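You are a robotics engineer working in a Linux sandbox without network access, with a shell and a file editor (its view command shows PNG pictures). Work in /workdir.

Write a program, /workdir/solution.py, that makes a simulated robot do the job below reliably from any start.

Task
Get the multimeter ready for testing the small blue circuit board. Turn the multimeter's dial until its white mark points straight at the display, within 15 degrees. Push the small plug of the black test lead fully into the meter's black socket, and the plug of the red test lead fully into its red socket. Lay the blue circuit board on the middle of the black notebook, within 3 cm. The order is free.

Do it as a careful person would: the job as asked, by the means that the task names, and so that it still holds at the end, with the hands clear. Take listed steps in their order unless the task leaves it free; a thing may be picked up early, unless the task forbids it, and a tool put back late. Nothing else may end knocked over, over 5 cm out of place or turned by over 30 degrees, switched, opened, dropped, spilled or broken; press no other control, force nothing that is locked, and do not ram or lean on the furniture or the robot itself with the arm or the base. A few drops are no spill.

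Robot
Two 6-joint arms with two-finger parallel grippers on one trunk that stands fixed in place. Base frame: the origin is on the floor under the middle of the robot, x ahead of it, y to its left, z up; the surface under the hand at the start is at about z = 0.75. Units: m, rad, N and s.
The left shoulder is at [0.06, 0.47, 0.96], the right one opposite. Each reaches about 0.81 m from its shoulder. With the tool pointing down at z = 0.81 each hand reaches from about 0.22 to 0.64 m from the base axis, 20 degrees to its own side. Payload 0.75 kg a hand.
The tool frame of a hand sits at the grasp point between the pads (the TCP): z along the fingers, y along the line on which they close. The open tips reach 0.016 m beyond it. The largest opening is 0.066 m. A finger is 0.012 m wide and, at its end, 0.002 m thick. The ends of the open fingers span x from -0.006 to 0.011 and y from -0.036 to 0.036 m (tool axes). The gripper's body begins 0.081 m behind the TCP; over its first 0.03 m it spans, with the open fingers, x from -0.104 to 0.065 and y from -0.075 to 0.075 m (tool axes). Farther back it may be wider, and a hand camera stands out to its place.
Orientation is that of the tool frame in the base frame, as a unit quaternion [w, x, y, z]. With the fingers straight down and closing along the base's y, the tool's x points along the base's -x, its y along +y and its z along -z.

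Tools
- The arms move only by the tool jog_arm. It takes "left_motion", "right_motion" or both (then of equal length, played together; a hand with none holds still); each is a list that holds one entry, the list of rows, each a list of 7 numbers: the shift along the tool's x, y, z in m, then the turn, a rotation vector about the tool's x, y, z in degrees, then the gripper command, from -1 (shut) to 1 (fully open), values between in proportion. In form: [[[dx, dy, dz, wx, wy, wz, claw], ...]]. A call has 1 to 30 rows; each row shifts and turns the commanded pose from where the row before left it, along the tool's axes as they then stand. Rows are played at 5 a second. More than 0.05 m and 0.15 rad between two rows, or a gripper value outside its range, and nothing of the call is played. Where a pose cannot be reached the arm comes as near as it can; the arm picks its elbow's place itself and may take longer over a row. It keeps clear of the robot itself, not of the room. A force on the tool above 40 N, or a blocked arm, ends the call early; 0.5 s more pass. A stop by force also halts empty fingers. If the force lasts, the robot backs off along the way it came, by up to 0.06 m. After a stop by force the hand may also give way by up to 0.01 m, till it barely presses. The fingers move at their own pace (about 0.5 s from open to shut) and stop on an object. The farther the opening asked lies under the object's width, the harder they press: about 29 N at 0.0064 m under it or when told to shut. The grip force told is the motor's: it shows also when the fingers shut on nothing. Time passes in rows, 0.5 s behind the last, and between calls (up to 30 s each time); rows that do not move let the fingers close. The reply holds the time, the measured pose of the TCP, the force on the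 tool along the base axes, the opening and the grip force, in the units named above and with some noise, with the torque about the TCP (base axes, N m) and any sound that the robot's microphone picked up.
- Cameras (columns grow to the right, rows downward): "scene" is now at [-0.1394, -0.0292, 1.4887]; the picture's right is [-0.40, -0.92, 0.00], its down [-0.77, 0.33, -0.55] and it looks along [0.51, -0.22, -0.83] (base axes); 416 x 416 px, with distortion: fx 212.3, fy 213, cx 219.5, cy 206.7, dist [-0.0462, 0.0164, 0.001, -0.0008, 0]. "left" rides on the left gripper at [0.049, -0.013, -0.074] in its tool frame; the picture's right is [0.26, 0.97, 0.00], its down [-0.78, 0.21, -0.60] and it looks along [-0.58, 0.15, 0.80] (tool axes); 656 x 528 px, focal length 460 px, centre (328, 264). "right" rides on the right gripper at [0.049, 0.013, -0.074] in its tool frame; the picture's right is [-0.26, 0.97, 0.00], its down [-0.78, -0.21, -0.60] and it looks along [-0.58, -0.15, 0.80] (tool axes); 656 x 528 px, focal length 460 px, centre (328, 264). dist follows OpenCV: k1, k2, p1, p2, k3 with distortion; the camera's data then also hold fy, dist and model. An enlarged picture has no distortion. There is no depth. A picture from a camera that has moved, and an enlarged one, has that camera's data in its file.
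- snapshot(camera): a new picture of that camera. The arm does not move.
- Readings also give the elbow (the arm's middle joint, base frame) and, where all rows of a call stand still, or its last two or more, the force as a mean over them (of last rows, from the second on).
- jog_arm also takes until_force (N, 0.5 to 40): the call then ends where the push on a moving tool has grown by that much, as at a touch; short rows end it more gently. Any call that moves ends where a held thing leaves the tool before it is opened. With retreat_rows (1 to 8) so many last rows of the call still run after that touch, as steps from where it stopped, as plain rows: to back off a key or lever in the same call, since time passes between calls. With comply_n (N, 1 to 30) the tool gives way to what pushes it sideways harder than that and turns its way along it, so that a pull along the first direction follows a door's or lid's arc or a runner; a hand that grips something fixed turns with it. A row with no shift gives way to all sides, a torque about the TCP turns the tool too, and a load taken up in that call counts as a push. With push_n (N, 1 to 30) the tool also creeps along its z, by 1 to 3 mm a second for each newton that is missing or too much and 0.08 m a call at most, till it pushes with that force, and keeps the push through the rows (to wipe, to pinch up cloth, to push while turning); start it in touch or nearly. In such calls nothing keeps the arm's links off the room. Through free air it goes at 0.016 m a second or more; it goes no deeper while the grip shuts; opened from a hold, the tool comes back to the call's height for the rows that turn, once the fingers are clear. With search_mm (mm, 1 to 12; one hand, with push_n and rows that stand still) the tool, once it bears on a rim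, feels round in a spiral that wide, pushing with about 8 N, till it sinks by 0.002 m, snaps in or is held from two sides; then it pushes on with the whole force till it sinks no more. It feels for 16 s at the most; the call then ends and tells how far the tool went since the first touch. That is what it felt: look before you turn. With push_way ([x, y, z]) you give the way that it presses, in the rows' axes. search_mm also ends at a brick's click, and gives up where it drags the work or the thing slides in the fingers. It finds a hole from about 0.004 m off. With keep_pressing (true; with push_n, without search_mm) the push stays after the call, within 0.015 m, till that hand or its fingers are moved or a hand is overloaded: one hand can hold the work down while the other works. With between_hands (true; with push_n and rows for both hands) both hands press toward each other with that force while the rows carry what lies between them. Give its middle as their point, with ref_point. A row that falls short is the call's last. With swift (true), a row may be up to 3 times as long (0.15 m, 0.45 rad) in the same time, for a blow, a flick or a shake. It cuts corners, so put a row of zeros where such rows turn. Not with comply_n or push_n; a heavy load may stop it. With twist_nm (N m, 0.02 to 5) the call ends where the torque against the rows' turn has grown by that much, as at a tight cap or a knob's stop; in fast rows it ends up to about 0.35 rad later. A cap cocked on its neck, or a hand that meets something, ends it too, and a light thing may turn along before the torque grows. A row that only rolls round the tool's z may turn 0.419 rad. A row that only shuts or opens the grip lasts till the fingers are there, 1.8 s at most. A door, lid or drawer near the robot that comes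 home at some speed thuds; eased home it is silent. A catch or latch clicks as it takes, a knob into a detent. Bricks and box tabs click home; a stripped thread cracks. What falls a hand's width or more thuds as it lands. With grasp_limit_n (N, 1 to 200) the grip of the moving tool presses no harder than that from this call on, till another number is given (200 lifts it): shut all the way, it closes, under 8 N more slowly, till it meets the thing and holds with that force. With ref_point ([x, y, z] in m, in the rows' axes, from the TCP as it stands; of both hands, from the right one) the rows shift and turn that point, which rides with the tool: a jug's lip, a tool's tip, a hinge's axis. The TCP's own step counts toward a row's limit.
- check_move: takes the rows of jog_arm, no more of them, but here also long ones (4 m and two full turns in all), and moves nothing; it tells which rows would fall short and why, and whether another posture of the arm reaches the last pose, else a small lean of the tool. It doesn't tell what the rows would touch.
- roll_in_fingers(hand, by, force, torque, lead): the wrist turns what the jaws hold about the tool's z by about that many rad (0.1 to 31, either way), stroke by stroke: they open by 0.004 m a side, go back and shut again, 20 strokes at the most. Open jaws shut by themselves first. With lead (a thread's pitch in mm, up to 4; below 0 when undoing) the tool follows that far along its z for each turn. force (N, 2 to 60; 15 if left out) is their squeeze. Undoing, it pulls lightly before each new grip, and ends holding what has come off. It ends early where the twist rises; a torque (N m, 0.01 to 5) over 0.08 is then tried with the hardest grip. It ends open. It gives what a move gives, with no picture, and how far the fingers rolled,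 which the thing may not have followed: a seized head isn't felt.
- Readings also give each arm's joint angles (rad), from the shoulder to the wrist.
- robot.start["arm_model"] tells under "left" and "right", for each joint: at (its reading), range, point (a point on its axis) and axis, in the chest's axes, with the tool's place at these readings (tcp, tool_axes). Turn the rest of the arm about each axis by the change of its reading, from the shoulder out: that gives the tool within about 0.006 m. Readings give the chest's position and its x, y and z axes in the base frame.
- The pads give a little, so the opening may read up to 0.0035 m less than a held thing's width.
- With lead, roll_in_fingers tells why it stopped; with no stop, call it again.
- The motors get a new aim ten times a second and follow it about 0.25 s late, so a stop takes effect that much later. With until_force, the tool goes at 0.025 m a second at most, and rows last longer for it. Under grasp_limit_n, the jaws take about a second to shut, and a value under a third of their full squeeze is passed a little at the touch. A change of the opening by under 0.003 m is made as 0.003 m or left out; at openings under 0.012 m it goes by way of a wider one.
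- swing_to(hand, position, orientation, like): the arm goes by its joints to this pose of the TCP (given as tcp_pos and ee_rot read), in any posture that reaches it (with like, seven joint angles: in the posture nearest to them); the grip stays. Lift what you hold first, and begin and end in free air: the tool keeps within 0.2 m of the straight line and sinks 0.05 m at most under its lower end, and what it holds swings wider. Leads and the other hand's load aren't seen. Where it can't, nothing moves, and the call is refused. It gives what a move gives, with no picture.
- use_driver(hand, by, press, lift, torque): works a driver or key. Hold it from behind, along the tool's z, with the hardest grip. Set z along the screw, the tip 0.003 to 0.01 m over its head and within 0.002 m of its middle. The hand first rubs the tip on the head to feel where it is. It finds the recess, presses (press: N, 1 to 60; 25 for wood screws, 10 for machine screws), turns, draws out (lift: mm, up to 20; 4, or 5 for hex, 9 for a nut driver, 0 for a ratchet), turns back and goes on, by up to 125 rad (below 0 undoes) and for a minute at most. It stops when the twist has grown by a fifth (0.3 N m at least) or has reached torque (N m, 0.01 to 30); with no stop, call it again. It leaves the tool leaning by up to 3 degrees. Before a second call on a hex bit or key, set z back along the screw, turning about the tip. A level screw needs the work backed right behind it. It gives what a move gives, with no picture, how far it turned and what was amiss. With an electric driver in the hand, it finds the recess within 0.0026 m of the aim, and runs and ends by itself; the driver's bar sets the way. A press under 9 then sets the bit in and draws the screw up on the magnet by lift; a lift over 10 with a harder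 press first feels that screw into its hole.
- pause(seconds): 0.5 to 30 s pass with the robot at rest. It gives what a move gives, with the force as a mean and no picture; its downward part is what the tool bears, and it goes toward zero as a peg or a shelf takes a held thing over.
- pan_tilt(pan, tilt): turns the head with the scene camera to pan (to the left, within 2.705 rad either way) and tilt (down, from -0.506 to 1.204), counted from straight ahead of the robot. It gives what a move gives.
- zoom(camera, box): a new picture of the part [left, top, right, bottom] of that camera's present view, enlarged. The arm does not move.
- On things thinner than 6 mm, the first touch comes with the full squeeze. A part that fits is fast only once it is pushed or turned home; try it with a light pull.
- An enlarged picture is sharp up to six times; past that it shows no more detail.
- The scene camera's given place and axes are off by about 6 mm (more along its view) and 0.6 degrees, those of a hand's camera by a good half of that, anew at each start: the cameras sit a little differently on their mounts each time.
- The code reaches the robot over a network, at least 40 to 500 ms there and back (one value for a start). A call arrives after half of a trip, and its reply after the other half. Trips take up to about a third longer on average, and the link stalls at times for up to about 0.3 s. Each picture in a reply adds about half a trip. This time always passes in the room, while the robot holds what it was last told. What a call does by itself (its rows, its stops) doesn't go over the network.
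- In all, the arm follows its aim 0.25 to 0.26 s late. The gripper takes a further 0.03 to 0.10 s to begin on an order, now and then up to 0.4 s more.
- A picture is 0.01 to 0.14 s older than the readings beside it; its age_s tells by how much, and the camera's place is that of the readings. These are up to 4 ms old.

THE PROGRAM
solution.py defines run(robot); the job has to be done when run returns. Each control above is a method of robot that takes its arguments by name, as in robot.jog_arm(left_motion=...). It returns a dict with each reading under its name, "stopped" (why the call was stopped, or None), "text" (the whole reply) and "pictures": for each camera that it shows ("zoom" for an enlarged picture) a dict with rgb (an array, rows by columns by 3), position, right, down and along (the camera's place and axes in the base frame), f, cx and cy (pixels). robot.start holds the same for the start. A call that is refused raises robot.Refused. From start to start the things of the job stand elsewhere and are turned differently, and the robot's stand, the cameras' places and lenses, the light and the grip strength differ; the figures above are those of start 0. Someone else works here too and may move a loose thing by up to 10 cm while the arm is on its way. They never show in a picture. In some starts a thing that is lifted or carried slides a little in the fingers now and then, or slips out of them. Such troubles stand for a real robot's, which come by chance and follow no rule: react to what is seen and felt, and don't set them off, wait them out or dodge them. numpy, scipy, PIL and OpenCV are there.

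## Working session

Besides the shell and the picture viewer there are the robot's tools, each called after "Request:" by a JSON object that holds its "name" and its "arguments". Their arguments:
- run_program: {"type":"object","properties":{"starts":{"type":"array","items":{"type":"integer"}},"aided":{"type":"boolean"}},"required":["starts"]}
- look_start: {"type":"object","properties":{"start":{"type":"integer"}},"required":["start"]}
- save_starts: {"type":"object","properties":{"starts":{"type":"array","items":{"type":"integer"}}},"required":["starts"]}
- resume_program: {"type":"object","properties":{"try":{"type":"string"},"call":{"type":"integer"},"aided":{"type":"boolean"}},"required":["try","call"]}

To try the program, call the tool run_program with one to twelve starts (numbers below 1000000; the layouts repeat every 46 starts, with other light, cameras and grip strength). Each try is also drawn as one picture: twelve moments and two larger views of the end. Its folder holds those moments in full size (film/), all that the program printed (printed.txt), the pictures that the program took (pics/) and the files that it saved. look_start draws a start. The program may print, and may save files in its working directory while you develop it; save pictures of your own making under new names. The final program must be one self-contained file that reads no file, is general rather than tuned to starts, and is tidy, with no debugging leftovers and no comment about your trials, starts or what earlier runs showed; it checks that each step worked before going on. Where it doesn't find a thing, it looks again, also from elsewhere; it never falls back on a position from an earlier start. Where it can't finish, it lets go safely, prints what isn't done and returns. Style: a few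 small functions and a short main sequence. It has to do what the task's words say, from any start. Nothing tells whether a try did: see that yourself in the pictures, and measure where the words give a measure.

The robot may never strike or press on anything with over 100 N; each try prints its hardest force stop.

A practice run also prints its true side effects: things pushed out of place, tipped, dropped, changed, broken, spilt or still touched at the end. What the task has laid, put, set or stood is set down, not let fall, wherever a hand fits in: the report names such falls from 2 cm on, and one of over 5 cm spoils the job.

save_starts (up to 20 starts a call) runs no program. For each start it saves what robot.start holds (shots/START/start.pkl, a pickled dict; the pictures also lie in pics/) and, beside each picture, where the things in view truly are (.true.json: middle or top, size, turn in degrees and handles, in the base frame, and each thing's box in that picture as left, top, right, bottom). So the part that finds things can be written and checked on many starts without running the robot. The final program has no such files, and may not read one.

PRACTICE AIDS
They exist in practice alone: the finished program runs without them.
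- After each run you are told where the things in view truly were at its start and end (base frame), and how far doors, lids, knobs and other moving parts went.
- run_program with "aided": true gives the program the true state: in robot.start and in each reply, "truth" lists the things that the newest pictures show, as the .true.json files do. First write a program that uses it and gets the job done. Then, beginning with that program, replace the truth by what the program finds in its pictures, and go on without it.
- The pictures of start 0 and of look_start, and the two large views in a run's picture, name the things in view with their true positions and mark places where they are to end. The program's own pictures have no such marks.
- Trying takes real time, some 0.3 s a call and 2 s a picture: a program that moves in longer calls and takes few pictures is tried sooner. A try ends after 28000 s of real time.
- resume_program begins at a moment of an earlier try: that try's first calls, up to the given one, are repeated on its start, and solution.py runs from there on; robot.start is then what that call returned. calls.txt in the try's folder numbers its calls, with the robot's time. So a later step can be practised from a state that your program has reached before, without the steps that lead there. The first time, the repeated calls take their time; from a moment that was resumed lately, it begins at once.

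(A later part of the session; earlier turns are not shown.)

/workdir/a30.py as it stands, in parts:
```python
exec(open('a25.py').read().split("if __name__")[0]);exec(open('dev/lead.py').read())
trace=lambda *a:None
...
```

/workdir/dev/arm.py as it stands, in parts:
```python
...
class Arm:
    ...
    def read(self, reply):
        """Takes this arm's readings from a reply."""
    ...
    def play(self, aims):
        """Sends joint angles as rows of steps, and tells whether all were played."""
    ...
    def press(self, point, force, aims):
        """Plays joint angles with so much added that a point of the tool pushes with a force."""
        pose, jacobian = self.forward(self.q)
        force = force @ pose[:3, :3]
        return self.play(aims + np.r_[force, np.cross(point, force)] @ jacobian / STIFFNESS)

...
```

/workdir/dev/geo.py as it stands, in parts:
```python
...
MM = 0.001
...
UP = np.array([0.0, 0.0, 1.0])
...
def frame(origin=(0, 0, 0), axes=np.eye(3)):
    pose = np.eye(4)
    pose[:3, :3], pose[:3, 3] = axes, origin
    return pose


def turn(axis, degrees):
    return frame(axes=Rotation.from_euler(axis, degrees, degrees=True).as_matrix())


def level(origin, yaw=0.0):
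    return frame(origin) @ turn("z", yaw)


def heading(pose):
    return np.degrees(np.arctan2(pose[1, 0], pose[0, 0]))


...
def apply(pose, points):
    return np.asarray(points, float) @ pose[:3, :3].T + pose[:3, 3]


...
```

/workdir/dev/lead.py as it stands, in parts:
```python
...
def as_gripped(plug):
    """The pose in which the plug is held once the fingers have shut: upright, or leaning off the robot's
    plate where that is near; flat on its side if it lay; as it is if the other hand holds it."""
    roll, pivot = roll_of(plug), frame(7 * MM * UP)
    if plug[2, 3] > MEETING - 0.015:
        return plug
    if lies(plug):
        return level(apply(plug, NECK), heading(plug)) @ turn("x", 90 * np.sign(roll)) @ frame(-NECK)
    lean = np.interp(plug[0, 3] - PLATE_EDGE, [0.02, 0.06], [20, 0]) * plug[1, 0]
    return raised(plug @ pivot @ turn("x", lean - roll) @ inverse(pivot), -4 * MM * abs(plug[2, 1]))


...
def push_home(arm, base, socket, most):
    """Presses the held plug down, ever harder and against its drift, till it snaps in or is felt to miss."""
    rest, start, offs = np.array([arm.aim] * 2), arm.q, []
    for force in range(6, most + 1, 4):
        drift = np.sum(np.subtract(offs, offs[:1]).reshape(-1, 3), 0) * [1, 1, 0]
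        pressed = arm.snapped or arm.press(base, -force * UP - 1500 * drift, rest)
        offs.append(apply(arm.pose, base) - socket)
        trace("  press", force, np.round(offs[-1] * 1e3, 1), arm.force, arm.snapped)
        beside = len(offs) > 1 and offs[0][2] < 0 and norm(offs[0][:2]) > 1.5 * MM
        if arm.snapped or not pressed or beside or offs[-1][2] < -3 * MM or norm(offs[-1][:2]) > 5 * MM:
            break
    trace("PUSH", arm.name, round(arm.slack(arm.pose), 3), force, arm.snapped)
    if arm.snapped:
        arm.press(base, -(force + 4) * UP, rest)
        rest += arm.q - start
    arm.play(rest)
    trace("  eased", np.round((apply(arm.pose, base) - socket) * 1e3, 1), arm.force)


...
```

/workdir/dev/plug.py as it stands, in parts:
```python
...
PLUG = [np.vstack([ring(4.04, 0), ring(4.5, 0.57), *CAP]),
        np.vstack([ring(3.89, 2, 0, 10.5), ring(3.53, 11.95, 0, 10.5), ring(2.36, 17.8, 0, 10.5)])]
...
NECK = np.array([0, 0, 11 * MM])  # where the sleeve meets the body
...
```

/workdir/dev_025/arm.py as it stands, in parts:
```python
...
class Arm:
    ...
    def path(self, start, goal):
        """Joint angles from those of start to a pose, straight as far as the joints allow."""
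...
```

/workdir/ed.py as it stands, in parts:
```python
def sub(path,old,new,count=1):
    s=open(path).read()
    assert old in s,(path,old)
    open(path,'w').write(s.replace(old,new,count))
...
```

View /workdir/pics/m.png

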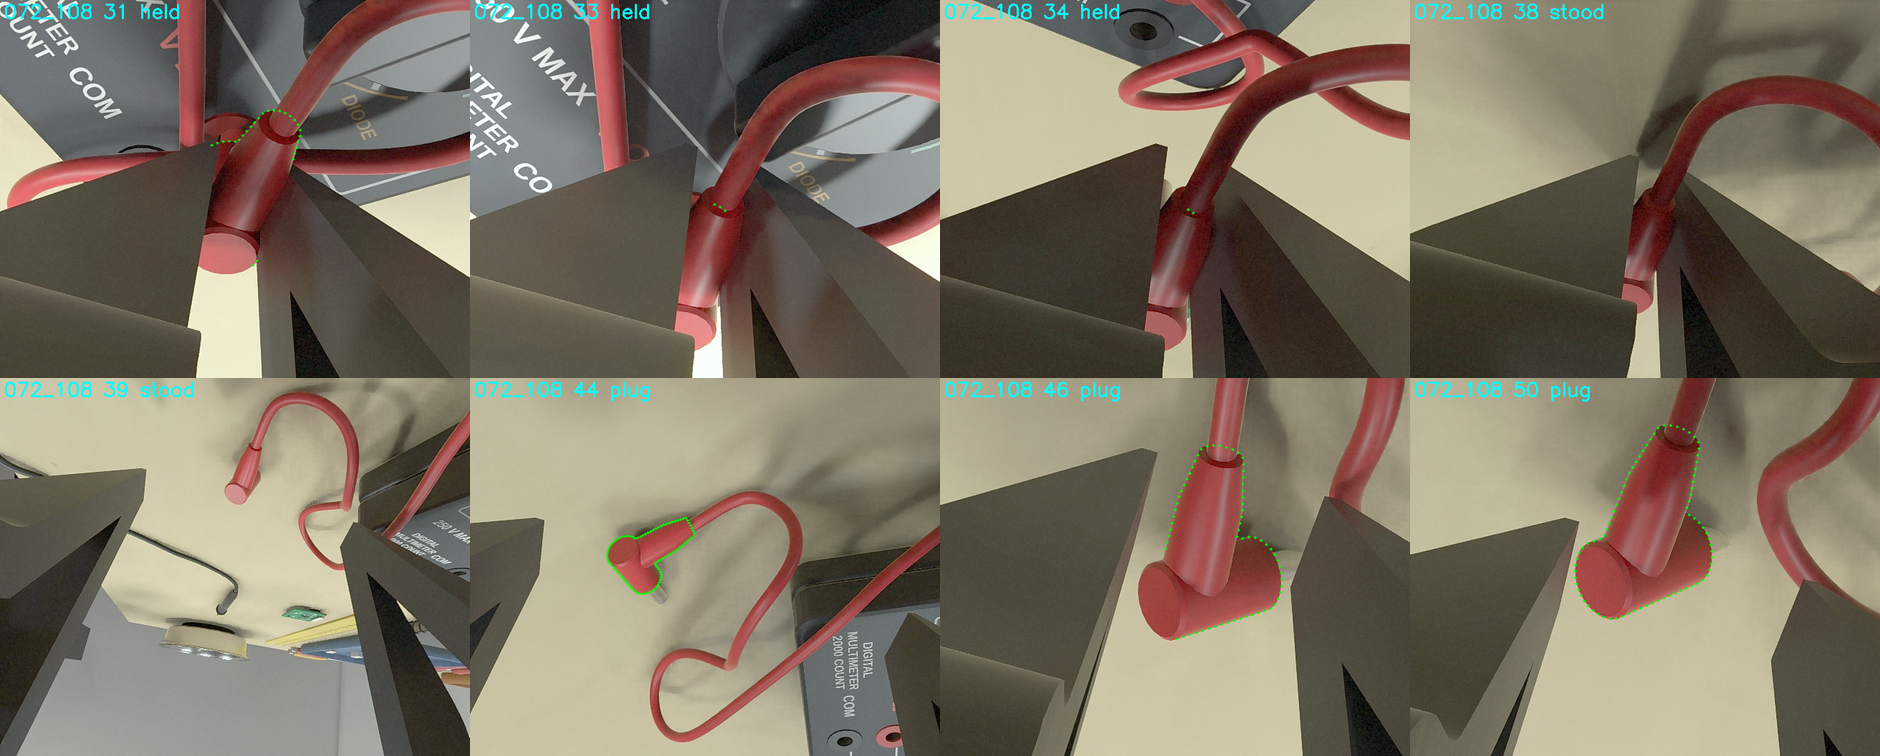

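```bash
cd /workdir; cat runs/072_start108/log.txt | cut -c1-200 | sed -n 261,900p | grep -v "nudge\|glide\|travel\|^keep.*s[iu]" | head -210
```

```text
see plug red 1.19 [377.2  18.9 757.3] yaw 74.2 z [-0.94   0.273 -0.204] -102
see plug red 1.26 [378.   20.4 760.2] yaw 74.7 z [-0.935  0.244 -0.256] -105
keep 59 plug
PLAN hand red left 1.19 flip 12 [360.  60. 815.] yaw 150.0 z [-0.321 -0.557  0.766]
see plug red 1.39 [376.   21.7 758.7] yaw 74.6 z [-0.934  0.227 -0.277] -106
keep 60 plug
see plug red 1.68 [375.6  21.2 757.9] yaw 74.5 z [-0.934  0.233 -0.27 ] -106
keep 61 plug
plug shut None [368.7  38.6 767.5] yaw 74.1 z [-0.058 -0.2   -0.978] [-7.5 10.   5.2] [0.14, 0.06, -0.08] 0.006 25.8 []
see plug red 0.92 [355.6  59.5 809.7] yaw 156.8 z [-0.32  -0.629  0.709] -45
keep 62 plug
see plug red 1.41 [362.9  52.1 817. ] yaw 152.9 z [-0.355 -0.588  0.726] -43
keep 63 plug
see plug red 1.5 [363.9  51.6 817. ] yaw 152.8 z [-0.362 -0.582  0.728] -43
keep 64 plug
plug shut None [363.7  37.2 832.8] yaw -3.7 z [-0.19   0.743 -0.642] [-2.  -4.1  3.9] [-0.1, 0.24, 0.28] 0.0075 25.5 []
SEATS [(inf, -90), (inf, -75), (np.float64(3.0), -60), (np.float64(1.8), -45), (np.float64(1.1), -30), (np.float64(0.8), -15), (np.float64(0.6), 0), (np.float64(0.6), 15), (np.float64(1.0), 30), (np.f
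see held 1.61 [ 0.6  0.5 -0.3  0.7 -0.1  7.5] 0.0075
keep 65 held
see held 1.36 [ 0.2 -0.2 -0.1 -0.1  0.1  9.2] 0.0075
keep 66 held
sight 17 [443.5  82.5 774.8] yaw -25.9 z [-0.003 -0.     1.   ]
see held 1.08 [ 0.2 -0.1 -0.1  0.1 -0.2 10.8] 0.0075
keep 68 held
glimpse 26 37 [ 0.1  0.   0.1 -0.1 -0.2  0. ]
  over [ 0.6 -0.6 10.5  0.1 -0.3  0.3]
see held 1.41 [ 0.3 -0.2 -0.  -0.5 -0.4  9.8] 0.0075
keep 70 held
glimpse 21 32 [-0.2  0.  -0.3 -0.   0.1  0. ]
  over [-0.4  0.   5.3  0.3 -0.4 -0. ]
  press 6 [-0.2 -0.6  1.6] [1.6 1.7 8.4] False
  press 10 [-1.2 -1.6  1.7] [-0.4  1.4 10.9] False
  press 14 [-1.1 -1.7  1.6] [10.3 13.1 15.7] False
  press 18 [-1.1 -1.9  1.5] [ 4.3  9.5 17.1] False
HEARD ['heard: snap']
  press 22 [-1.3 -2.8 -0.2] [ 6.   9.5 20.2] True
PUSH right 0.067 22 True
HEARD ['heard: pop']
  eased [-4.7 -9.  -4.5] [-3.1 -5.1  1.7]
glimpse 0 21 [ 0. -0.  0. -0. -0. -0.]
STOP right [-0.4  1.1  0.1] 0.067 stopped in row 1 (right hand): the held thing left the tool; the commanded pose is now the measured one
TROUBLE the right arm was stopped: stopped in row 1 (right hand): the held thing left the tool; the commanded pose is now the measured one 
meter 0.49 [446.5 104.4 776. ] yaw -20.0 z [0. 0. 1.] [(array([0.47, 0.34]), array([0.9 , 0.58]))]
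sight 20 [452.3 100.1 776.4] yaw -20.4 z [-0.009 -0.002  1.   ]
see plug red 1.26 [460.1  62.  781.9] yaw 95.7 z [-0.406  0.06   0.912] -23
see plug red 1.18 [460.5  59.7 780.4] yaw 93.1 z [-0.396  0.159  0.905] -23
see plug red 0.62 [446.7  65.3 781.7] yaw 100.6 z [0.944 0.179 0.278] 74
see plug red 0.96 [455.9  60.1 789.9] yaw 94.6 z [ 0.406 -0.193 -0.893] 157
keep 75 plug
PLAN red 0.6 left flip 180 tilt 12 swing 30
see plug red 1.72 [460.   63.1 782.1] yaw 96.1 z [-0.4    0.056  0.915] -23
keep 76 plug
see plug red 1.6 [459.6  62.8 781.4] yaw 96.1 z [-0.398  0.05   0.916] -23
keep 77 plug
plug shut None [455.8  65.5 797.8] yaw 95.0 z [ 0.026 -0.293 -0.956] [ 12.9 -11.9  -0.3] [0.13, 0.08, -0.04] 0.0078 26.1 []
see held 0.39 [-2.3  0.6  0.4 -1.6 -4.7  1.3] 0.0078
keep 78 held
see held 0.43 [-2.1  1.6  2.4 -0.8  8.6  8.5] 0.0078
keep 79 held
sight 23 [450.1 101.2 775.2] yaw -20.9 z [ 0.003 -0.008  1.   ]
see held 0.46 [-1.8 -0.3 -1.9 -0.6  0.5 -5.1] 0.0078
keep 81 held
glimpse 20 28 [ 0.2 -0.6  0.6  0.   0.   0. ]
  over [-0.6 -1.4  8.1  0.2  0.1  0.1]
STOPOVER
plug stood None [377.   97.7 770.8] yaw -0.0 z [-0.122 -0.003 -0.993] [-2.1  0.4  8.7] [0.32, 0.3, -0.05] 0.0078 26.2 []
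keep 83 stood
keep 84 stood
SWEEP -1 1.37
glimpse 52 27 [ 2.5 -4.4  0.1 -0.1 -0.4 -0.1]
keep 86 swept
keep 87 swept
keep 88 swept
see plug red 0.59 [366.5  93.8 749.8] yaw 13.8 z [-0.22   0.116  0.968] -10
see plug red 1.3 [364.9  92.1 754.4] yaw -5.6 z [0.034 0.76  0.649] -49
keep 89 plug
PLAN hand red left 1.32 flip 12 [360.  60. 815.] yaw 150.0 z [-0.321 -0.557  0.766]
see plug red 1.42 [370.7  90.8 753.8] yaw -5.2 z [0.034 0.762 0.647] -50
keep 90 plug
see plug red 1.9 [370.5  91.2 753.8] yaw -6.2 z [0.054 0.783 0.62 ] -52
keep 91 plug
plug shut None [385.4  97.8 773.6] yaw -6.6 z [-0.209  0.021 -0.978] [-3.3  3.6  4.7] [0.08, 0.17, 0.01] 0.0 20.5 []
TROUBLE the plug is not in the fingers 
meter 0.59 [445. 106. 776.] yaw -20.0 z [0. 0. 1.] [(array([0.48, 0.34]), array([0.89, 0.58]))]
see plug red 0.42 [362.6  88.8 750.7] yaw 72.3 z [-0.256 -0.074  0.964] -13
see plug red 1.41 [360.3  85.7 754.9] yaw -17.0 z [0.313 0.874 0.372] -68
keep 93 plug
PLAN hand red left 1.7 flip 12 [360.  60. 815.] yaw 150.0 z [-0.321 -0.557  0.766]
see plug red 1.62 [366.4  86.2 754.5] yaw -17.1 z [0.306 0.867 0.393] -67
keep 94 plug
see plug red 2.09 [366.4  86.4 754.4] yaw -17.2 z [0.307 0.867 0.392] -67
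keep 95 plug
plug shut None [384.1  90.9 772.7] yaw -17.2 z [-0.194  0.055 -0.979] [-0.6  0.   3.8] [0.0, -0.11, 0.02] 0.0 20.0 []
TROUBLE the plug is not in the fingers 
meter 0.59 [445. 106. 776.] yaw -20.0 z [0. 0. 1.] [(array([0.48, 0.34]), array([0.89, 0.58]))]
see plug red 0.28 [400.2  80.9 750.6] yaw -96.7 z [ 0.231 -0.1    0.968] -14
see plug red 0.55 [365.8  94.8 752.1] yaw 87.2 z [-0.654 -0.212  0.726] -40
see plug red 1.28 [359.2  87.4 754.7] yaw -13.4 z [0.255 0.876 0.409] -66
see plug red 0.7 [360.1  86.1 757.8] yaw -13.9 z [ 0.236  0.96  -0.148] -99
keep 97 plug
PLAN hand red left 1.55 flip 12 [360.  60. 815.] yaw 150.0 z [-0.321 -0.557  0.766]
see plug red 1.92 [365.6  84.3 754.6] yaw -13.0 z [0.251 0.88  0.404] -66
keep 98 plug
see plug red 2.07 [365.7  84.6 754.1] yaw -13.1 z [0.252 0.879 0.405] -66
keep 99 plug
plug shut None [382.8  91.7 771. ] yaw -13.2 z [-0.203  0.048 -0.978] [ 5.8 -5.8  5.6] [0.24, 0.35, -0.01] 0.0 20.3 []
TROUBLE the plug is not in the fingers 
meter 0.59 [445. 106. 776.] yaw -20.0 z [0. 0. 1.] [(array([0.48, 0.34]), array([0.89, 0.58]))]
see plug black 1.14 [264.8 -53.9 752.5] yaw -35.2 z [0.01  0.003 1.   ] 0
see plug black 1.14 [264.8 -53.9 752.5] yaw -35.2 z [0.009 0.002 1.   ] 0
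see plug black 0.59 [262.6 -58.1 749. ] yaw -35.3 z [0.409 0.503 0.761] -40
see plug black 1.03 [262.6 -56.3 765.1] yaw -37.1 z [ 0.372  0.373 -0.85 ] -149
keep 101 plug
PLAN black 0.96 right flip 180 tilt 32 swing -15
see plug black 1.7 [269.7 -54.2 752.3] yaw -35.8 z [-0.019 -0.007  1.   ] 1
keep 102 plug
see plug black 2.04 [269.3 -54.4 751.7] yaw -35.8 z [-0.011 -0.004  1.   ] 1
keep 103 plug
plug shut None [273.4 -58.3 774.4] yaw -35.8 z [-0.424  0.307 -0.852] [-2.3 -4.8  4.3] [0.04, -0.07, -0.08] 0.0075 26.4 []
see held 1.51 [-0.9 -0.5 -0.1 -0.4  0.6 -0.4] 0.0075
keep 104 held
see held 1.52 [-0.   0.1 -0.1 -0.1 -0.   0.7] 0.0075
keep 105 held
sight 27 [447.   93.2 774.8] yaw -21.1 z [-0.001  0.003  1.   ]
see held 1.42 [-0.5  0.1 -0.3 -0.2 -0.2  1.1] 0.0075
keep 107 held
glimpse 31 40 [-0.6  0.  -0.2  0.   0.   0.1]
  over [-1.2  1.6 11.8 -0.2 -0.  -0.2]
see held 1.12 [-0.1 -0.1  0.  -0.4  0.8  1.1] 0.0075
keep 109 held
glimpse 30 34 [ 0.1 -0.1 -0.  -0.   0.   0. ]
  over [ 0.4 -0.1  5.7 -0.9  0.3 -0.7]
  press 6 [-1.   0.4  1.4] [10.9 13.9  9.8] False
  press 10 [-1.8 -0.8  0.4] [ 9.9 13.  11.1] False
  press 14 [-3.  -2.  -0.7] [ 8.1 10.8 15.9] False
  press 18 [-2.5 -1.6 -2.6] [ 6.5 11.7 15.4] False
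  press 22 [-2.2 -1.2 -2.9] [ 0.1  4.9 17.5] False
HEARD ['heard: snap']
  press 26 [-2.2 -1.1 -3. ] [-4.5 -1.5 22.9] True
PUSH right 0.062 26 True
  eased [ -8.  -12.  -10.3] [ 8.6 11.9  5.6]
  pulled [-0.6 -0.4  1.8] [11.9 14.9 -8.6] True
sight 49 [447.1  92.5 776. ] yaw -22.9 z [-0.001 -0.01   1.   ]
SEATED black 1.72 [-0.2 -0.1  0.1 -0.   0.1  1.8]
keep 112 seated
board 0.73 [648. -69. 750.] yaw 130.0 z [0. 0. 1.]
notebook 0.9 [637. -66. 750.] yaw 0.0 z [0. 0. 1.]
sight 42 [447.6  92.  776.3] yaw -23.0 z [-0.001 -0.011  1.   ]
mark 91 0.63
see plug red 0.69 [361.4  91.5 749.9] yaw -126.8 z [0.07  0.465 0.883] 13
see plug red 1.53 [357.5  88.9 754. ] yaw -20.6 z [0.422 0.689 0.589] -52
keep 115 plug
PLAN hand red left 2.23 flip 12 [360.  60. 815.] yaw 150.0 z [-0.321 -0.557  0.766]
see plug red 1.67 [362.7  86.6 753.7] yaw -20.7 z [0.424 0.695 0.581] -53
keep 116 plug
see plug red 1.97 [362.7  86.8 753.7] yaw -20.5 z [0.425 0.696 0.579] -53
keep 117 plug
plug shut None [380.5  88.9 772.6] yaw -20.5 z [-0.2    0.073 -0.977] [ 3.3 -2.8  3.6] [0.1, -0.05, 0.0] 0.0 20.1 []
TROUBLE the plug is not in the fingers 
meter 0.5 [442.5  98.2 776. ] yaw -25.0 z [0. 0. 1.] [(array([0.47, 0.34]), array([0.9 , 0.58]))]
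see plug red 0.45 [358.2  90.  750.5] yaw 59.3 z [-0.172 -0.093  0.981] -6
see plug red 1.31 [356.4  88.1 754.6] yaw -26.2 z [0.523 0.74  0.422] -64
keep 119 plug
PLAN hand red left 2.44 flip 12 [360.   0. 815.] yaw 150.0 z [-0.321 -0.557  0.766]
see plug red 1.68 [361.8  87.2 755.4] yaw -25.7 z [0.51  0.765 0.392] -66
keep 120 plug
see plug red 2.01 [362.1  87.4 755.5] yaw -25.3 z [0.511 0.765 0.392] -66
keep 121 plug
plug shut None [380.7  89.7 771.6] yaw -25.9 z [-0.189  0.093 -0.978] [-1.1  0.   3.9] [-0.05, -0.12, 0.04] 0.0 20.2 []
TROUBLE the plug is not in the fingers 
meter 0.5 [442.5  98.2 776. ] yaw -25.0 z [0. 0. 1.] [(array([0.48, 0.34]), array([0.89, 0.58]))]
see plug red 0.31 [379.5  48.5 749.6] yaw 130.3 z [-0.237  0.048  0.97 ] -9
see plug red 0.48 [350.6 100.5 752.6] yaw 33.1 z [ 0.44  -0.43   0.788] 37
see plug red 0.71 [355.8  91.2 756.6] yaw -51.0 z [ 0.778  0.625 -0.069] -94
see plug red 0.69 [355.4  90.5 758.9] yaw -25.2 z [ 0.409  0.878 -0.247] -104
keep 123 plug
see plug red 0.52 [362.9  96.1 750.7] yaw -137.7 z [0.039 0.486 0.873] 20
see plug red 0.62 [358.8  89.7 751.2] yaw -22.9 z [0.171 0.539 0.825] -34
see plug red 1.35 [355.6  88.2 756.4] yaw -26.4 z [0.527 0.765 0.37 ] -67
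keep 124 plug
PLAN hand red left 2.34 flip 12 [360.   0. 815.] yaw 150.0 z [-0.321 -0.557  0.766]
see plug red 1.81 [362.2  87.2 755.7] yaw -26.5 z [0.514 0.779 0.359] -68
keep 125 plug
see plug red 2.04 [362.1  87.4 755.6] yaw -26.1 z [0.517 0.776 0.361] -68
keep 126 plug
plug shut None [381.2  90.  773.8] yaw -26.7 z [-0.184  0.097 -0.978] [ 5.8 -7.3 -6.6] [-0.27, -0.16, 0.02] 0.0 20.3 []
TROUBLE the plug is not in the fingers 
meter 0.51 [442.5  98.2 776. ] yaw -25.0 z [0. 0. 1.] [(array([0.47, 0.34]), array([0.9 , 0.58]))]
see plug red 0.43 [358.6  89.7 750.5] yaw 60.1 z [-0.058 -0.128  0.99 ] 1
see plug red 1.34 [357.3  87.3 754.9] yaw -26.7 z [0.526 0.763 0.376] -67
keep 128 plug
PLAN hand red left 2.59 flip 12 [360.   0. 815.] yaw 150.0 z [-0.321 -0.557  0.766]
see plug red 1.62 [361.9  87.  755.4] yaw -26.4 z [0.512 0.782 0.356] -68
keep 129 plug
see plug red 2.1 [362.3  87.3 755.8] yaw -26.2 z [0.518 0.775 0.361] -68
keep 130 plug
plug shut None [381.1  89.3 772.4] yaw -26.7 z [-0.186  0.091 -0.978] [ 6.3 -5.9 -7.2] [-0.27, -0.14, 0.05] 0.0 19.7 []
TROUBLE the plug is not in the fingers 
meter 0.51 [442.5  98.2 776. ] yaw -25.0 z [0. 0. 1.] [(array([0.47, 0.34]), array([0.9 , 0.58]))]
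see plug red 0.36 [388.8  59.8 750.6] yaw -42.2 z [-0.127 -0.405  0.905] 23
see plug red 1.37 [359.9  91.5 756.3] yaw -28.9 z [0.549 0.772 0.319] -70
keep 132 plug
PLAN hand red left 2.72 flip 12 [360.   0. 815.] yaw 150.0 z [-0.321 -0.557  0.766]
see plug red 1.81 [362.   87.7 756.2] yaw -29.1 z [0.545 0.782 0.303] -71
keep 133 plug
see plug red 2.04 [361.7  88.  756.3] yaw -28.9 z [0.547 0.78  0.305] -71
keep 134 plug
plug shut None [379.9  89.1 773.2] yaw -29.3 z [-0.182  0.107 -0.977] [-2.2  2.3  4.5] [0.08, -0.04, -0.03] 0.0 20.4 []
TROUBLE the plug is not in the fingers 
meter 0.5 [442.5  98.2 776. ] yaw -25.0 z [0. 0. 1.] [(array([0.47, 0.34]), array([0.9 , 0.58]))]
```

```bash
cd /workdir; cat dev/held.py dev/plug.py dev/main.py
```

```text
def roll_of(plug):
    return np.degrees(np.arctan2(plug[2, 1], plug[2, 2]))


def lies(plug):
    return abs(roll_of(plug)) > 47


def edge_field(view, point):
    """Strength and doubled direction of a picture's edges, faint ones too, and the pixels a mm at a point."""
    scale = MM * view.f / norm(point - view.pose[:3, 3])
    smooth = cv2.GaussianBlur(np.sqrt(view.rgb + 4), (0, 0), max(0.1 * scale, 0.8))
    down, right = np.gradient(smooth * scale, axis=(0, 1))
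    field = np.sum((right + 1j * down) ** 2, -1)
    field /= cv2.GaussianBlur(abs(field), (0, 0), 0.3 * scale) + 1.0
    return np.float32(np.dstack([field.real, field.imag])), scale


def plug_edges(view, plug, parts, hiders=()):
    """Points and doubled normals of the plug's outline, and of its cap's rims as far as they face the camera."""
    camera = apply(inverse(plug), view.pose[:3, 3])
    count = int(np.clip(90 * camera[2] / norm(camera), 4, 40))
    layers = [outline(view, plug, *layer) for layer in [(parts, hiders), (CAP[:1], (), count), (CAP, (), count)]]
    points, normals = (np.vstack(each) for each in zip(*layers))
    return points, np.column_stack([normals[:, 0] ** 2 - normals[:, 1] ** 2, 2 * normals[:, 0] * normals[:, 1]])


def fit_plug(view, guess, parts, hiders, spread):
    """The mean edge strength and the pose, within about `spread` of a guess, at which the plug's
    outlines lie best along edges, whatever is behind it."""
    neck, random = guess @ frame(NECK), np.random.default_rng(0)
    field, scale = edge_field(view, neck[:3, 3])
    mean, cover, plug = np.zeros(6), np.diag(np.square(spread)), guess
    for blur in np.geomspace(0.18, 0.05, 13):
        points, doubled = plug_edges(view, plug, parts, hiders)
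        if len(points) < 30:
            return 0.0, guess
        steps = random.multivariate_normal(mean, cover, 2500)
        moved = (points - NECK) @ Rotation.from_rotvec(-steps[:, 3:]).as_matrix() + steps[:, None, :3]
        pixels = np.float32(view.project(apply(neck, moved)))
        found = cv2.remap(cv2.GaussianBlur(field, (0, 0), blur * scale), pixels, None, cv2.INTER_LINEAR)
        scores = np.mean(np.sum(found * doubled, -1), 1)
        best = steps[np.argsort(0.004 * norm(steps / spread) ** 2 - scores)[:30]]
        mean, cover = best.mean(0), 2.8 * np.cov(best.T)
        plug = nudged(neck, mean) @ frame(-NECK)
    return scores.max(), plug


def stances(place):
    """The poses in which a plug may rest on a level place, in groups: upright, leaning, lying, overturned."""
    def resting(yaw, pitch, roll):
        pose = turn("z", yaw) @ turn("y", pitch) @ turn("x", roll)
        return frame(place - apply(pose, NECK) * [1, 1, 0] - apply(pose, PLUG[0])[:, 2].min() * UP) @ pose

    groups = ([(0, 0)], [(26, 0), (0, -35), (0, 35)],
              product([0], (-90, -65, 65, 90)), product([0], (-150, -120, 120, 150)))
    return [[resting(yaw, *lean) for lean, yaw in product(leans, range(0, 360, 10))] for leans in groups]


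def search_plug(view, colour, guesses, reach, hiders):
    """The best score and pose of a plug that differs from one of the guesses by a shift within reach."""
    field, scale = edge_field(view, guesses[0][:3, 3])
    shade = np.float32(shade_of(view.rgb, colour))
    near = cv2.dilate(shade, np.ones((int(2 * scale) | 1,) * 2))
    hidden = covered(view, hiders, np.dstack(np.indices(near.shape)[::-1]), scale / 2)
    field = cv2.GaussianBlur(field * (near * ~hidden)[..., None], (0, 0), 0.4 * scale)
    shade[hidden] = 0.9

    def sample(image, pose, points, shifts=np.zeros((1, 2))):
        pixels = np.float32(view.project(apply(pose, points)) + shifts[:, None])
        return cv2.remap(image, pixels, None, cv2.INTER_LINEAR)

    shifts, found = grid(*[(-reach, reach, int(reach / (0.3 * MM)))] * 2) * scale / MM, []
    for guess in guesses:
        points, doubled = plug_edges(view, guess, PLUG)
        if len(points) < 30:
            continue
        scores = np.mean(np.sum(sample(field, guess, points[::2], shifts) * doubled[::2], -1), 1)
        scores *= 1 + sample(shade, guess, CORE, shifts).mean(1)
        neck = apply(guess, NECK)
        way = view.on_plane(view.project(neck) + shifts[np.argmax(scores)], frame(neck))
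        found.append((scores.max(), frame(way) @ guess))
    found = sorted(found, key=lambda entry: -entry[0])[:4]
    fits = [fit_plug(view, pose, PLUG + [PIN] * int(lies(pose)), hiders, [MM, MM, MM, 0.12, 0.12, 0.08])
            for _, pose in found]
    fits = [(score * (1 + 3 * sample(shade, pose, CORE).mean()) / 4, pose) for score, pose in fits]
    return max(fits, key=lambda fit: fit[0], default=(0.0, guesses[0]))


def cuboid(length, width, height):
    return grid((-length / 2, length / 2, 2), (-width / 2, width / 2, 2), (0, height, 2)) * MM


# Bodies are lists of convex parts. A plug's frame lies under its body, with x along its sleeve and lead.
CAP = [ring(4.04, 14.95), ring(4.5, 14.38)]
PLUG = [np.vstack([ring(4.04, 0), ring(4.5, 0.57), *CAP]),
        np.vstack([ring(3.89, 2, 0, 10.5), ring(3.53, 11.95, 0, 10.5), ring(2.36, 17.8, 0, 10.5)])]
PIN = np.vstack([ring(1.87, 0), ring(1.87, -10.3)])
NECK = np.array([0, 0, 11 * MM])  # where the sleeve meets the body
CORE = np.vstack([grid((-2, 2, 3), (0, 0, 1), (2, 11, 4)), grid((6, 15, 4), (-1.5, 1.5, 2), (10.5, 10.5, 1))]) * MM
BOARD = [cuboid(42, 32, 2)]
NOTEBOOK = [cuboid(155, 210, 13)]
COVER = DESK + 13 * MM  # the top of the notebook


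def shade_of(rgb, colour):
    """1 where a picture has the colour, 0 where it has not."""
    red, green, blue = np.moveaxis(cv2.GaussianBlur(rgb, (0, 0), 0.6) + 12, -1, 0)
    redness = np.clip(((red - green) / (red + green) - 0.13) / 0.2, 0, 1)
    blueness = np.clip(((blue - red) / (blue + red) - 0.05) / 0.15, 0, 1) * np.clip((blue - green) / 15, 0, 1)
    greenness = np.clip(((green - red) / (green + red) - 0.17) / 0.15, 0, 1)
    brightness = red / np.percentile(red, 85)
    return {"red": redness, "blue": blueness,
            "black": np.clip((0.62 - brightness) / 0.3, 0, 1) * (1 - redness) * (1 - greenness),
            "dark": np.clip((0.85 - brightness) / 0.3, 0, 1) * (1 - redness) * (1 - blueness)}[colour]


def spot_body(view, colour, guess, parts, turns, reach, pitch, hiders=()):
    """Score and pose of the best likeness of a body's silhouette within reach of a guess."""
    plane = frame(guess[:3, 3])
    shadows = [[view.on_plane(view.project(apply(guess @ turned, part)), plane)[:, :2] for part in parts]
               for turned in turns]
    side = int(max(abs(shadow).max() for shadow in sum(shadows, [])) / pitch) + 6
    image, seen = view.plan(plane, (reach + side * pitch,) * 2, pitch, hiders)
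    shade = np.where(seen, shade_of(image, colour), 0.4).astype(np.float32)
    found = []
    for turned, shadow in zip(turns, shadows):
        mask = np.zeros((2 * side + 1,) * 2, np.uint8)
        for points in shadow:
            cv2.fillConvexPoly(mask, cv2.convexHull(np.int32((points * [1, -1] / pitch + side) * 16)), 1, shift=4)
        rim = cv2.dilate(mask, cv2.getStructuringElement(cv2.MORPH_ELLIPSE, (11, 11))) - mask
        scores = cv2.matchTemplate(shade, np.float32(mask / mask.sum() - rim / rim.sum()), cv2.TM_CCORR)
        _, score, _, pixel = cv2.minMaxLoc(scores)
        found.append((score, frame(plan_point(scores, pixel, pitch)) @ guess @ turned))
    return max(found, key=lambda entry: entry[0])


def yawed(step, last=360):
    return [turn("z", yaw) for yaw in range(0, last, step)]


def plug_likenesses(view, colour, hiders=()):
    """What looks like a plug in a wide view of the desk, as scores and poses."""
    plane = frame([0.34, 0, DESK + 8 * MM])
    image, seen = view.plan(plane, (0.2, 0.4), MM, hiders)
    shade = shade_of(image, colour) * seen
    blobs = cv2.GaussianBlur(shade, (0, 0), 3.5) - cv2.GaussianBlur(shade, (0, 0), 14)
    rows, columns = np.nonzero((blobs == cv2.dilate(blobs, np.ones((15, 15)))) & (blobs > 0.25))
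    places = apply(plane, plan_point(image, np.column_stack([columns, rows]), MM)) - 8 * MM * UP
    return [spot_body(view, colour, frame(place), PLUG, yawed(20), 12 * MM, 0.7 * MM, hiders) for place in places]


def attempt(bench, step, *details):
    """The result of a step. After trouble of any kind there is none: the hands let go safely."""
    try:
        if bench.in_doubt:
            bench.find_meter()
        return step(bench, *details)
    except Exception as trouble:
        print(f"Trouble: {trouble}.")
        trace("TROUBLE", trouble, "" if isinstance(trouble, Trouble) else "BUG " + __import__("traceback").format_exc())
        bench.let_go()
        return None


def persist(bench, step, *details):
    """Repeats a step till it sees its work done, and tells whether it did."""
    for bench.tries in range(8):
        if attempt(bench, step, *details):
            return True
    return False


def run(robot):
    """Dial, board and plugs; then looks all four over again, as a later step may have undone an earlier one."""
    bench = Bench(robot)
    persist(bench, turn_dial)
    persist(bench, lay_board, True)
    colours = sorted(SOCKETS, key=lambda colour: attempt(bench, precedence, colour) or 1)
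    steps = {f"the {colour} plug": (plug_in, colour) for colour in colours}
    steps |= {"the blue board": (lay_board,), "the dial": (turn_dial,)}
    for _ in range(2):
        grips = [arm.gripped_at for arm in bench.arms]
        left = [name for name, step in steps.items() if not persist(bench, *step)]
        if all(arm.gripped_at is grip for arm, grip in zip(bench.arms, grips)):
            break
    for arm in bench.arms:
        with suppress(Trouble):
            bench.park(arm)
    print("Not done: " + ", ".join(left) + "." if left else "All done.")
    print('\n'.join(l[:60] for l in LOG if l.startswith(('PLAN r','PLAN bl','PUSH','STOP','LYING','BLIND','SWING')))[:600])  # dbg
```

```bash
cd /workdir; cat > /tmp/st1.py <<'E'
import glob,re
rows=[]
for f in sorted(glob.glob('runs/0[5-9]*_start*/log.txt')):
    L=open(f).read().split('\n')
    g=None
    for i,l in enumerate(L):
        if l.startswith('plug shut'):
            m=re.search(r'\] (0\.\d+) ([\d.]+) \[',l)
            if m: g=m.group(2)
        if l.startswith('PUSH'):
            p=[x for x in L[i-3:i] if x.startswith('  press')]
            e=[x for x in L[i:i+4] if x.startswith('  eased')]
            rows.append((f.split('/')[1],g,l,p[-1].split(']')[0][8:] if p else '',e[0].split(']')[0] if e else ''))
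import collections
print(len(rows))
sn=[r for r in rows if r[2].endswith('True')]
print(collections.Counter(int(r[2].split()[3]) for r in sn))
for r in rows:
    if r[0][:3]>='065' and int(r[2].split()[3])>=22: print(*r)
E
python3 /tmp/st1.py | cut -c1-170
```

```text
109
Counter({18: 27, 10: 22, 14: 20, 6: 11, 26: 8, 22: 7, 30: 1})
065_start101 33.7 PUSH left 0.133 22 True 22 [-1.5  1.5 -0.9   eased [-1.9  1.6 -1. 
065_start107 33.0 PUSH left 0.211 26 True 26 [-0.2  1.5 -0.6   eased [-3.5  5.7 -3.3
065_start119 33.2 PUSH right 0.051 22 False 22 [ 0.3 -2.  -7.6   eased [-0.2 -1.6 -4. 
065_start93 33.4 PUSH right 0.04 26 True 26 [-0.1 -1.4  0.7   eased [ -0.7 -11.1  -7.4
068_start54 None PUSH left 0.066 26 True 26 [ 0.  -0.  -0.6   eased [-0.8 -0.1 -1.3
071_start54 32.8 PUSH left 0.048 42 False 42 [ 4.7  5.1 -3.8   eased [0.1 1.9 2.1
072_start108 26.3 PUSH left 0.074 26 True 26 [-0.9  1.5  0.8   eased [-4.8  9.1 -7.1
072_start108 25.5 PUSH right 0.067 22 True 22 [-1.3 -2.8 -0.2   eased [-4.7 -9.  -4.5
072_start108 26.4 PUSH right 0.062 26 True 26 [-2.2 -1.1 -3.    eased [ -8.  -12.  -10.3
072_start96 31.0 PUSH right 0.045 22 True 22 [-0.2  0.3 -0.8   eased [-0.1  0.  -0.8
072_start98 33.0 PUSH right 0.067 30 True 30 [-1.3 -1.6 -1.1   eased [ -3.3 -11.4  -6.1
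```

```bash
cd /workdir; cat > /tmp/ed1.py <<'E'
import sys; sys.path.insert(0,'/workdir')
from ed import *
sub('dev/lead.py','''    if arm.snapped:
        arm.press(base, -(force + 4) * UP, rest)
        rest += arm.q - start
    arm.play(rest)
''','''    arm.play(rest + arm.snapped * (arm.q - start))
''')
sub('dev/lead.py','''        return level(apply(plug, NECK), heading(plug)) @ turn("x", 90 * np.sign(roll)) @ frame(-NECK)
''','''        neck = [*apply(plug, NECK)[:2], apply(plug, PLUG[0])[:, 2].min() + 4.5 * MM]
        return level(neck, heading(plug)) @ turn("x", 90 * np.sign(roll)) @ frame(-NECK)
''')
E
python3 /tmp/ed1.py; grep -n "def level" -A4 dev/geo.py; python3 vw3.py 4 470 0.55 072_108:27,29,66,68,70,75,77,78
```

```text
54:def level(origin, yaw=0.0):
55-    return frame(origin) @ turn("z", yaw)
56-
57-
58-def heading(pose):
--
62:def levelled(pose):
63-    return level(pose[:3, 3], heading(pose))
64-
65-
66-def inverse(pose):
```

View /workdir/pics/m.png

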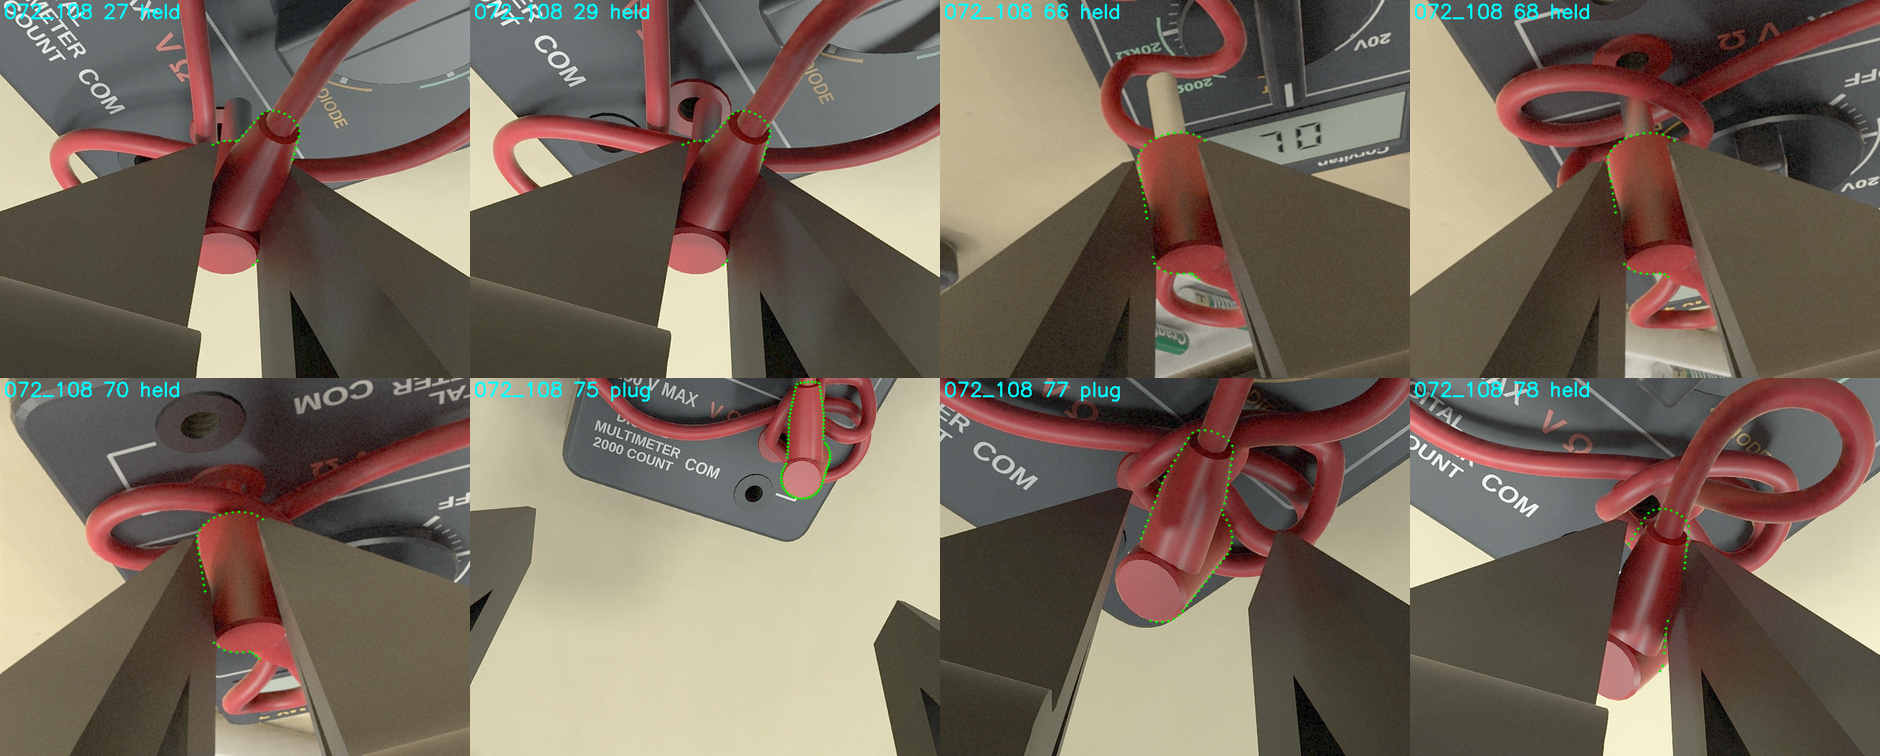

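```bash
cd /workdir; ./mk.sh xlib.py main.py && python3 -c "import ast;ast.parse(open('solution.py').read());print('ok')"
```

```text
ok
```

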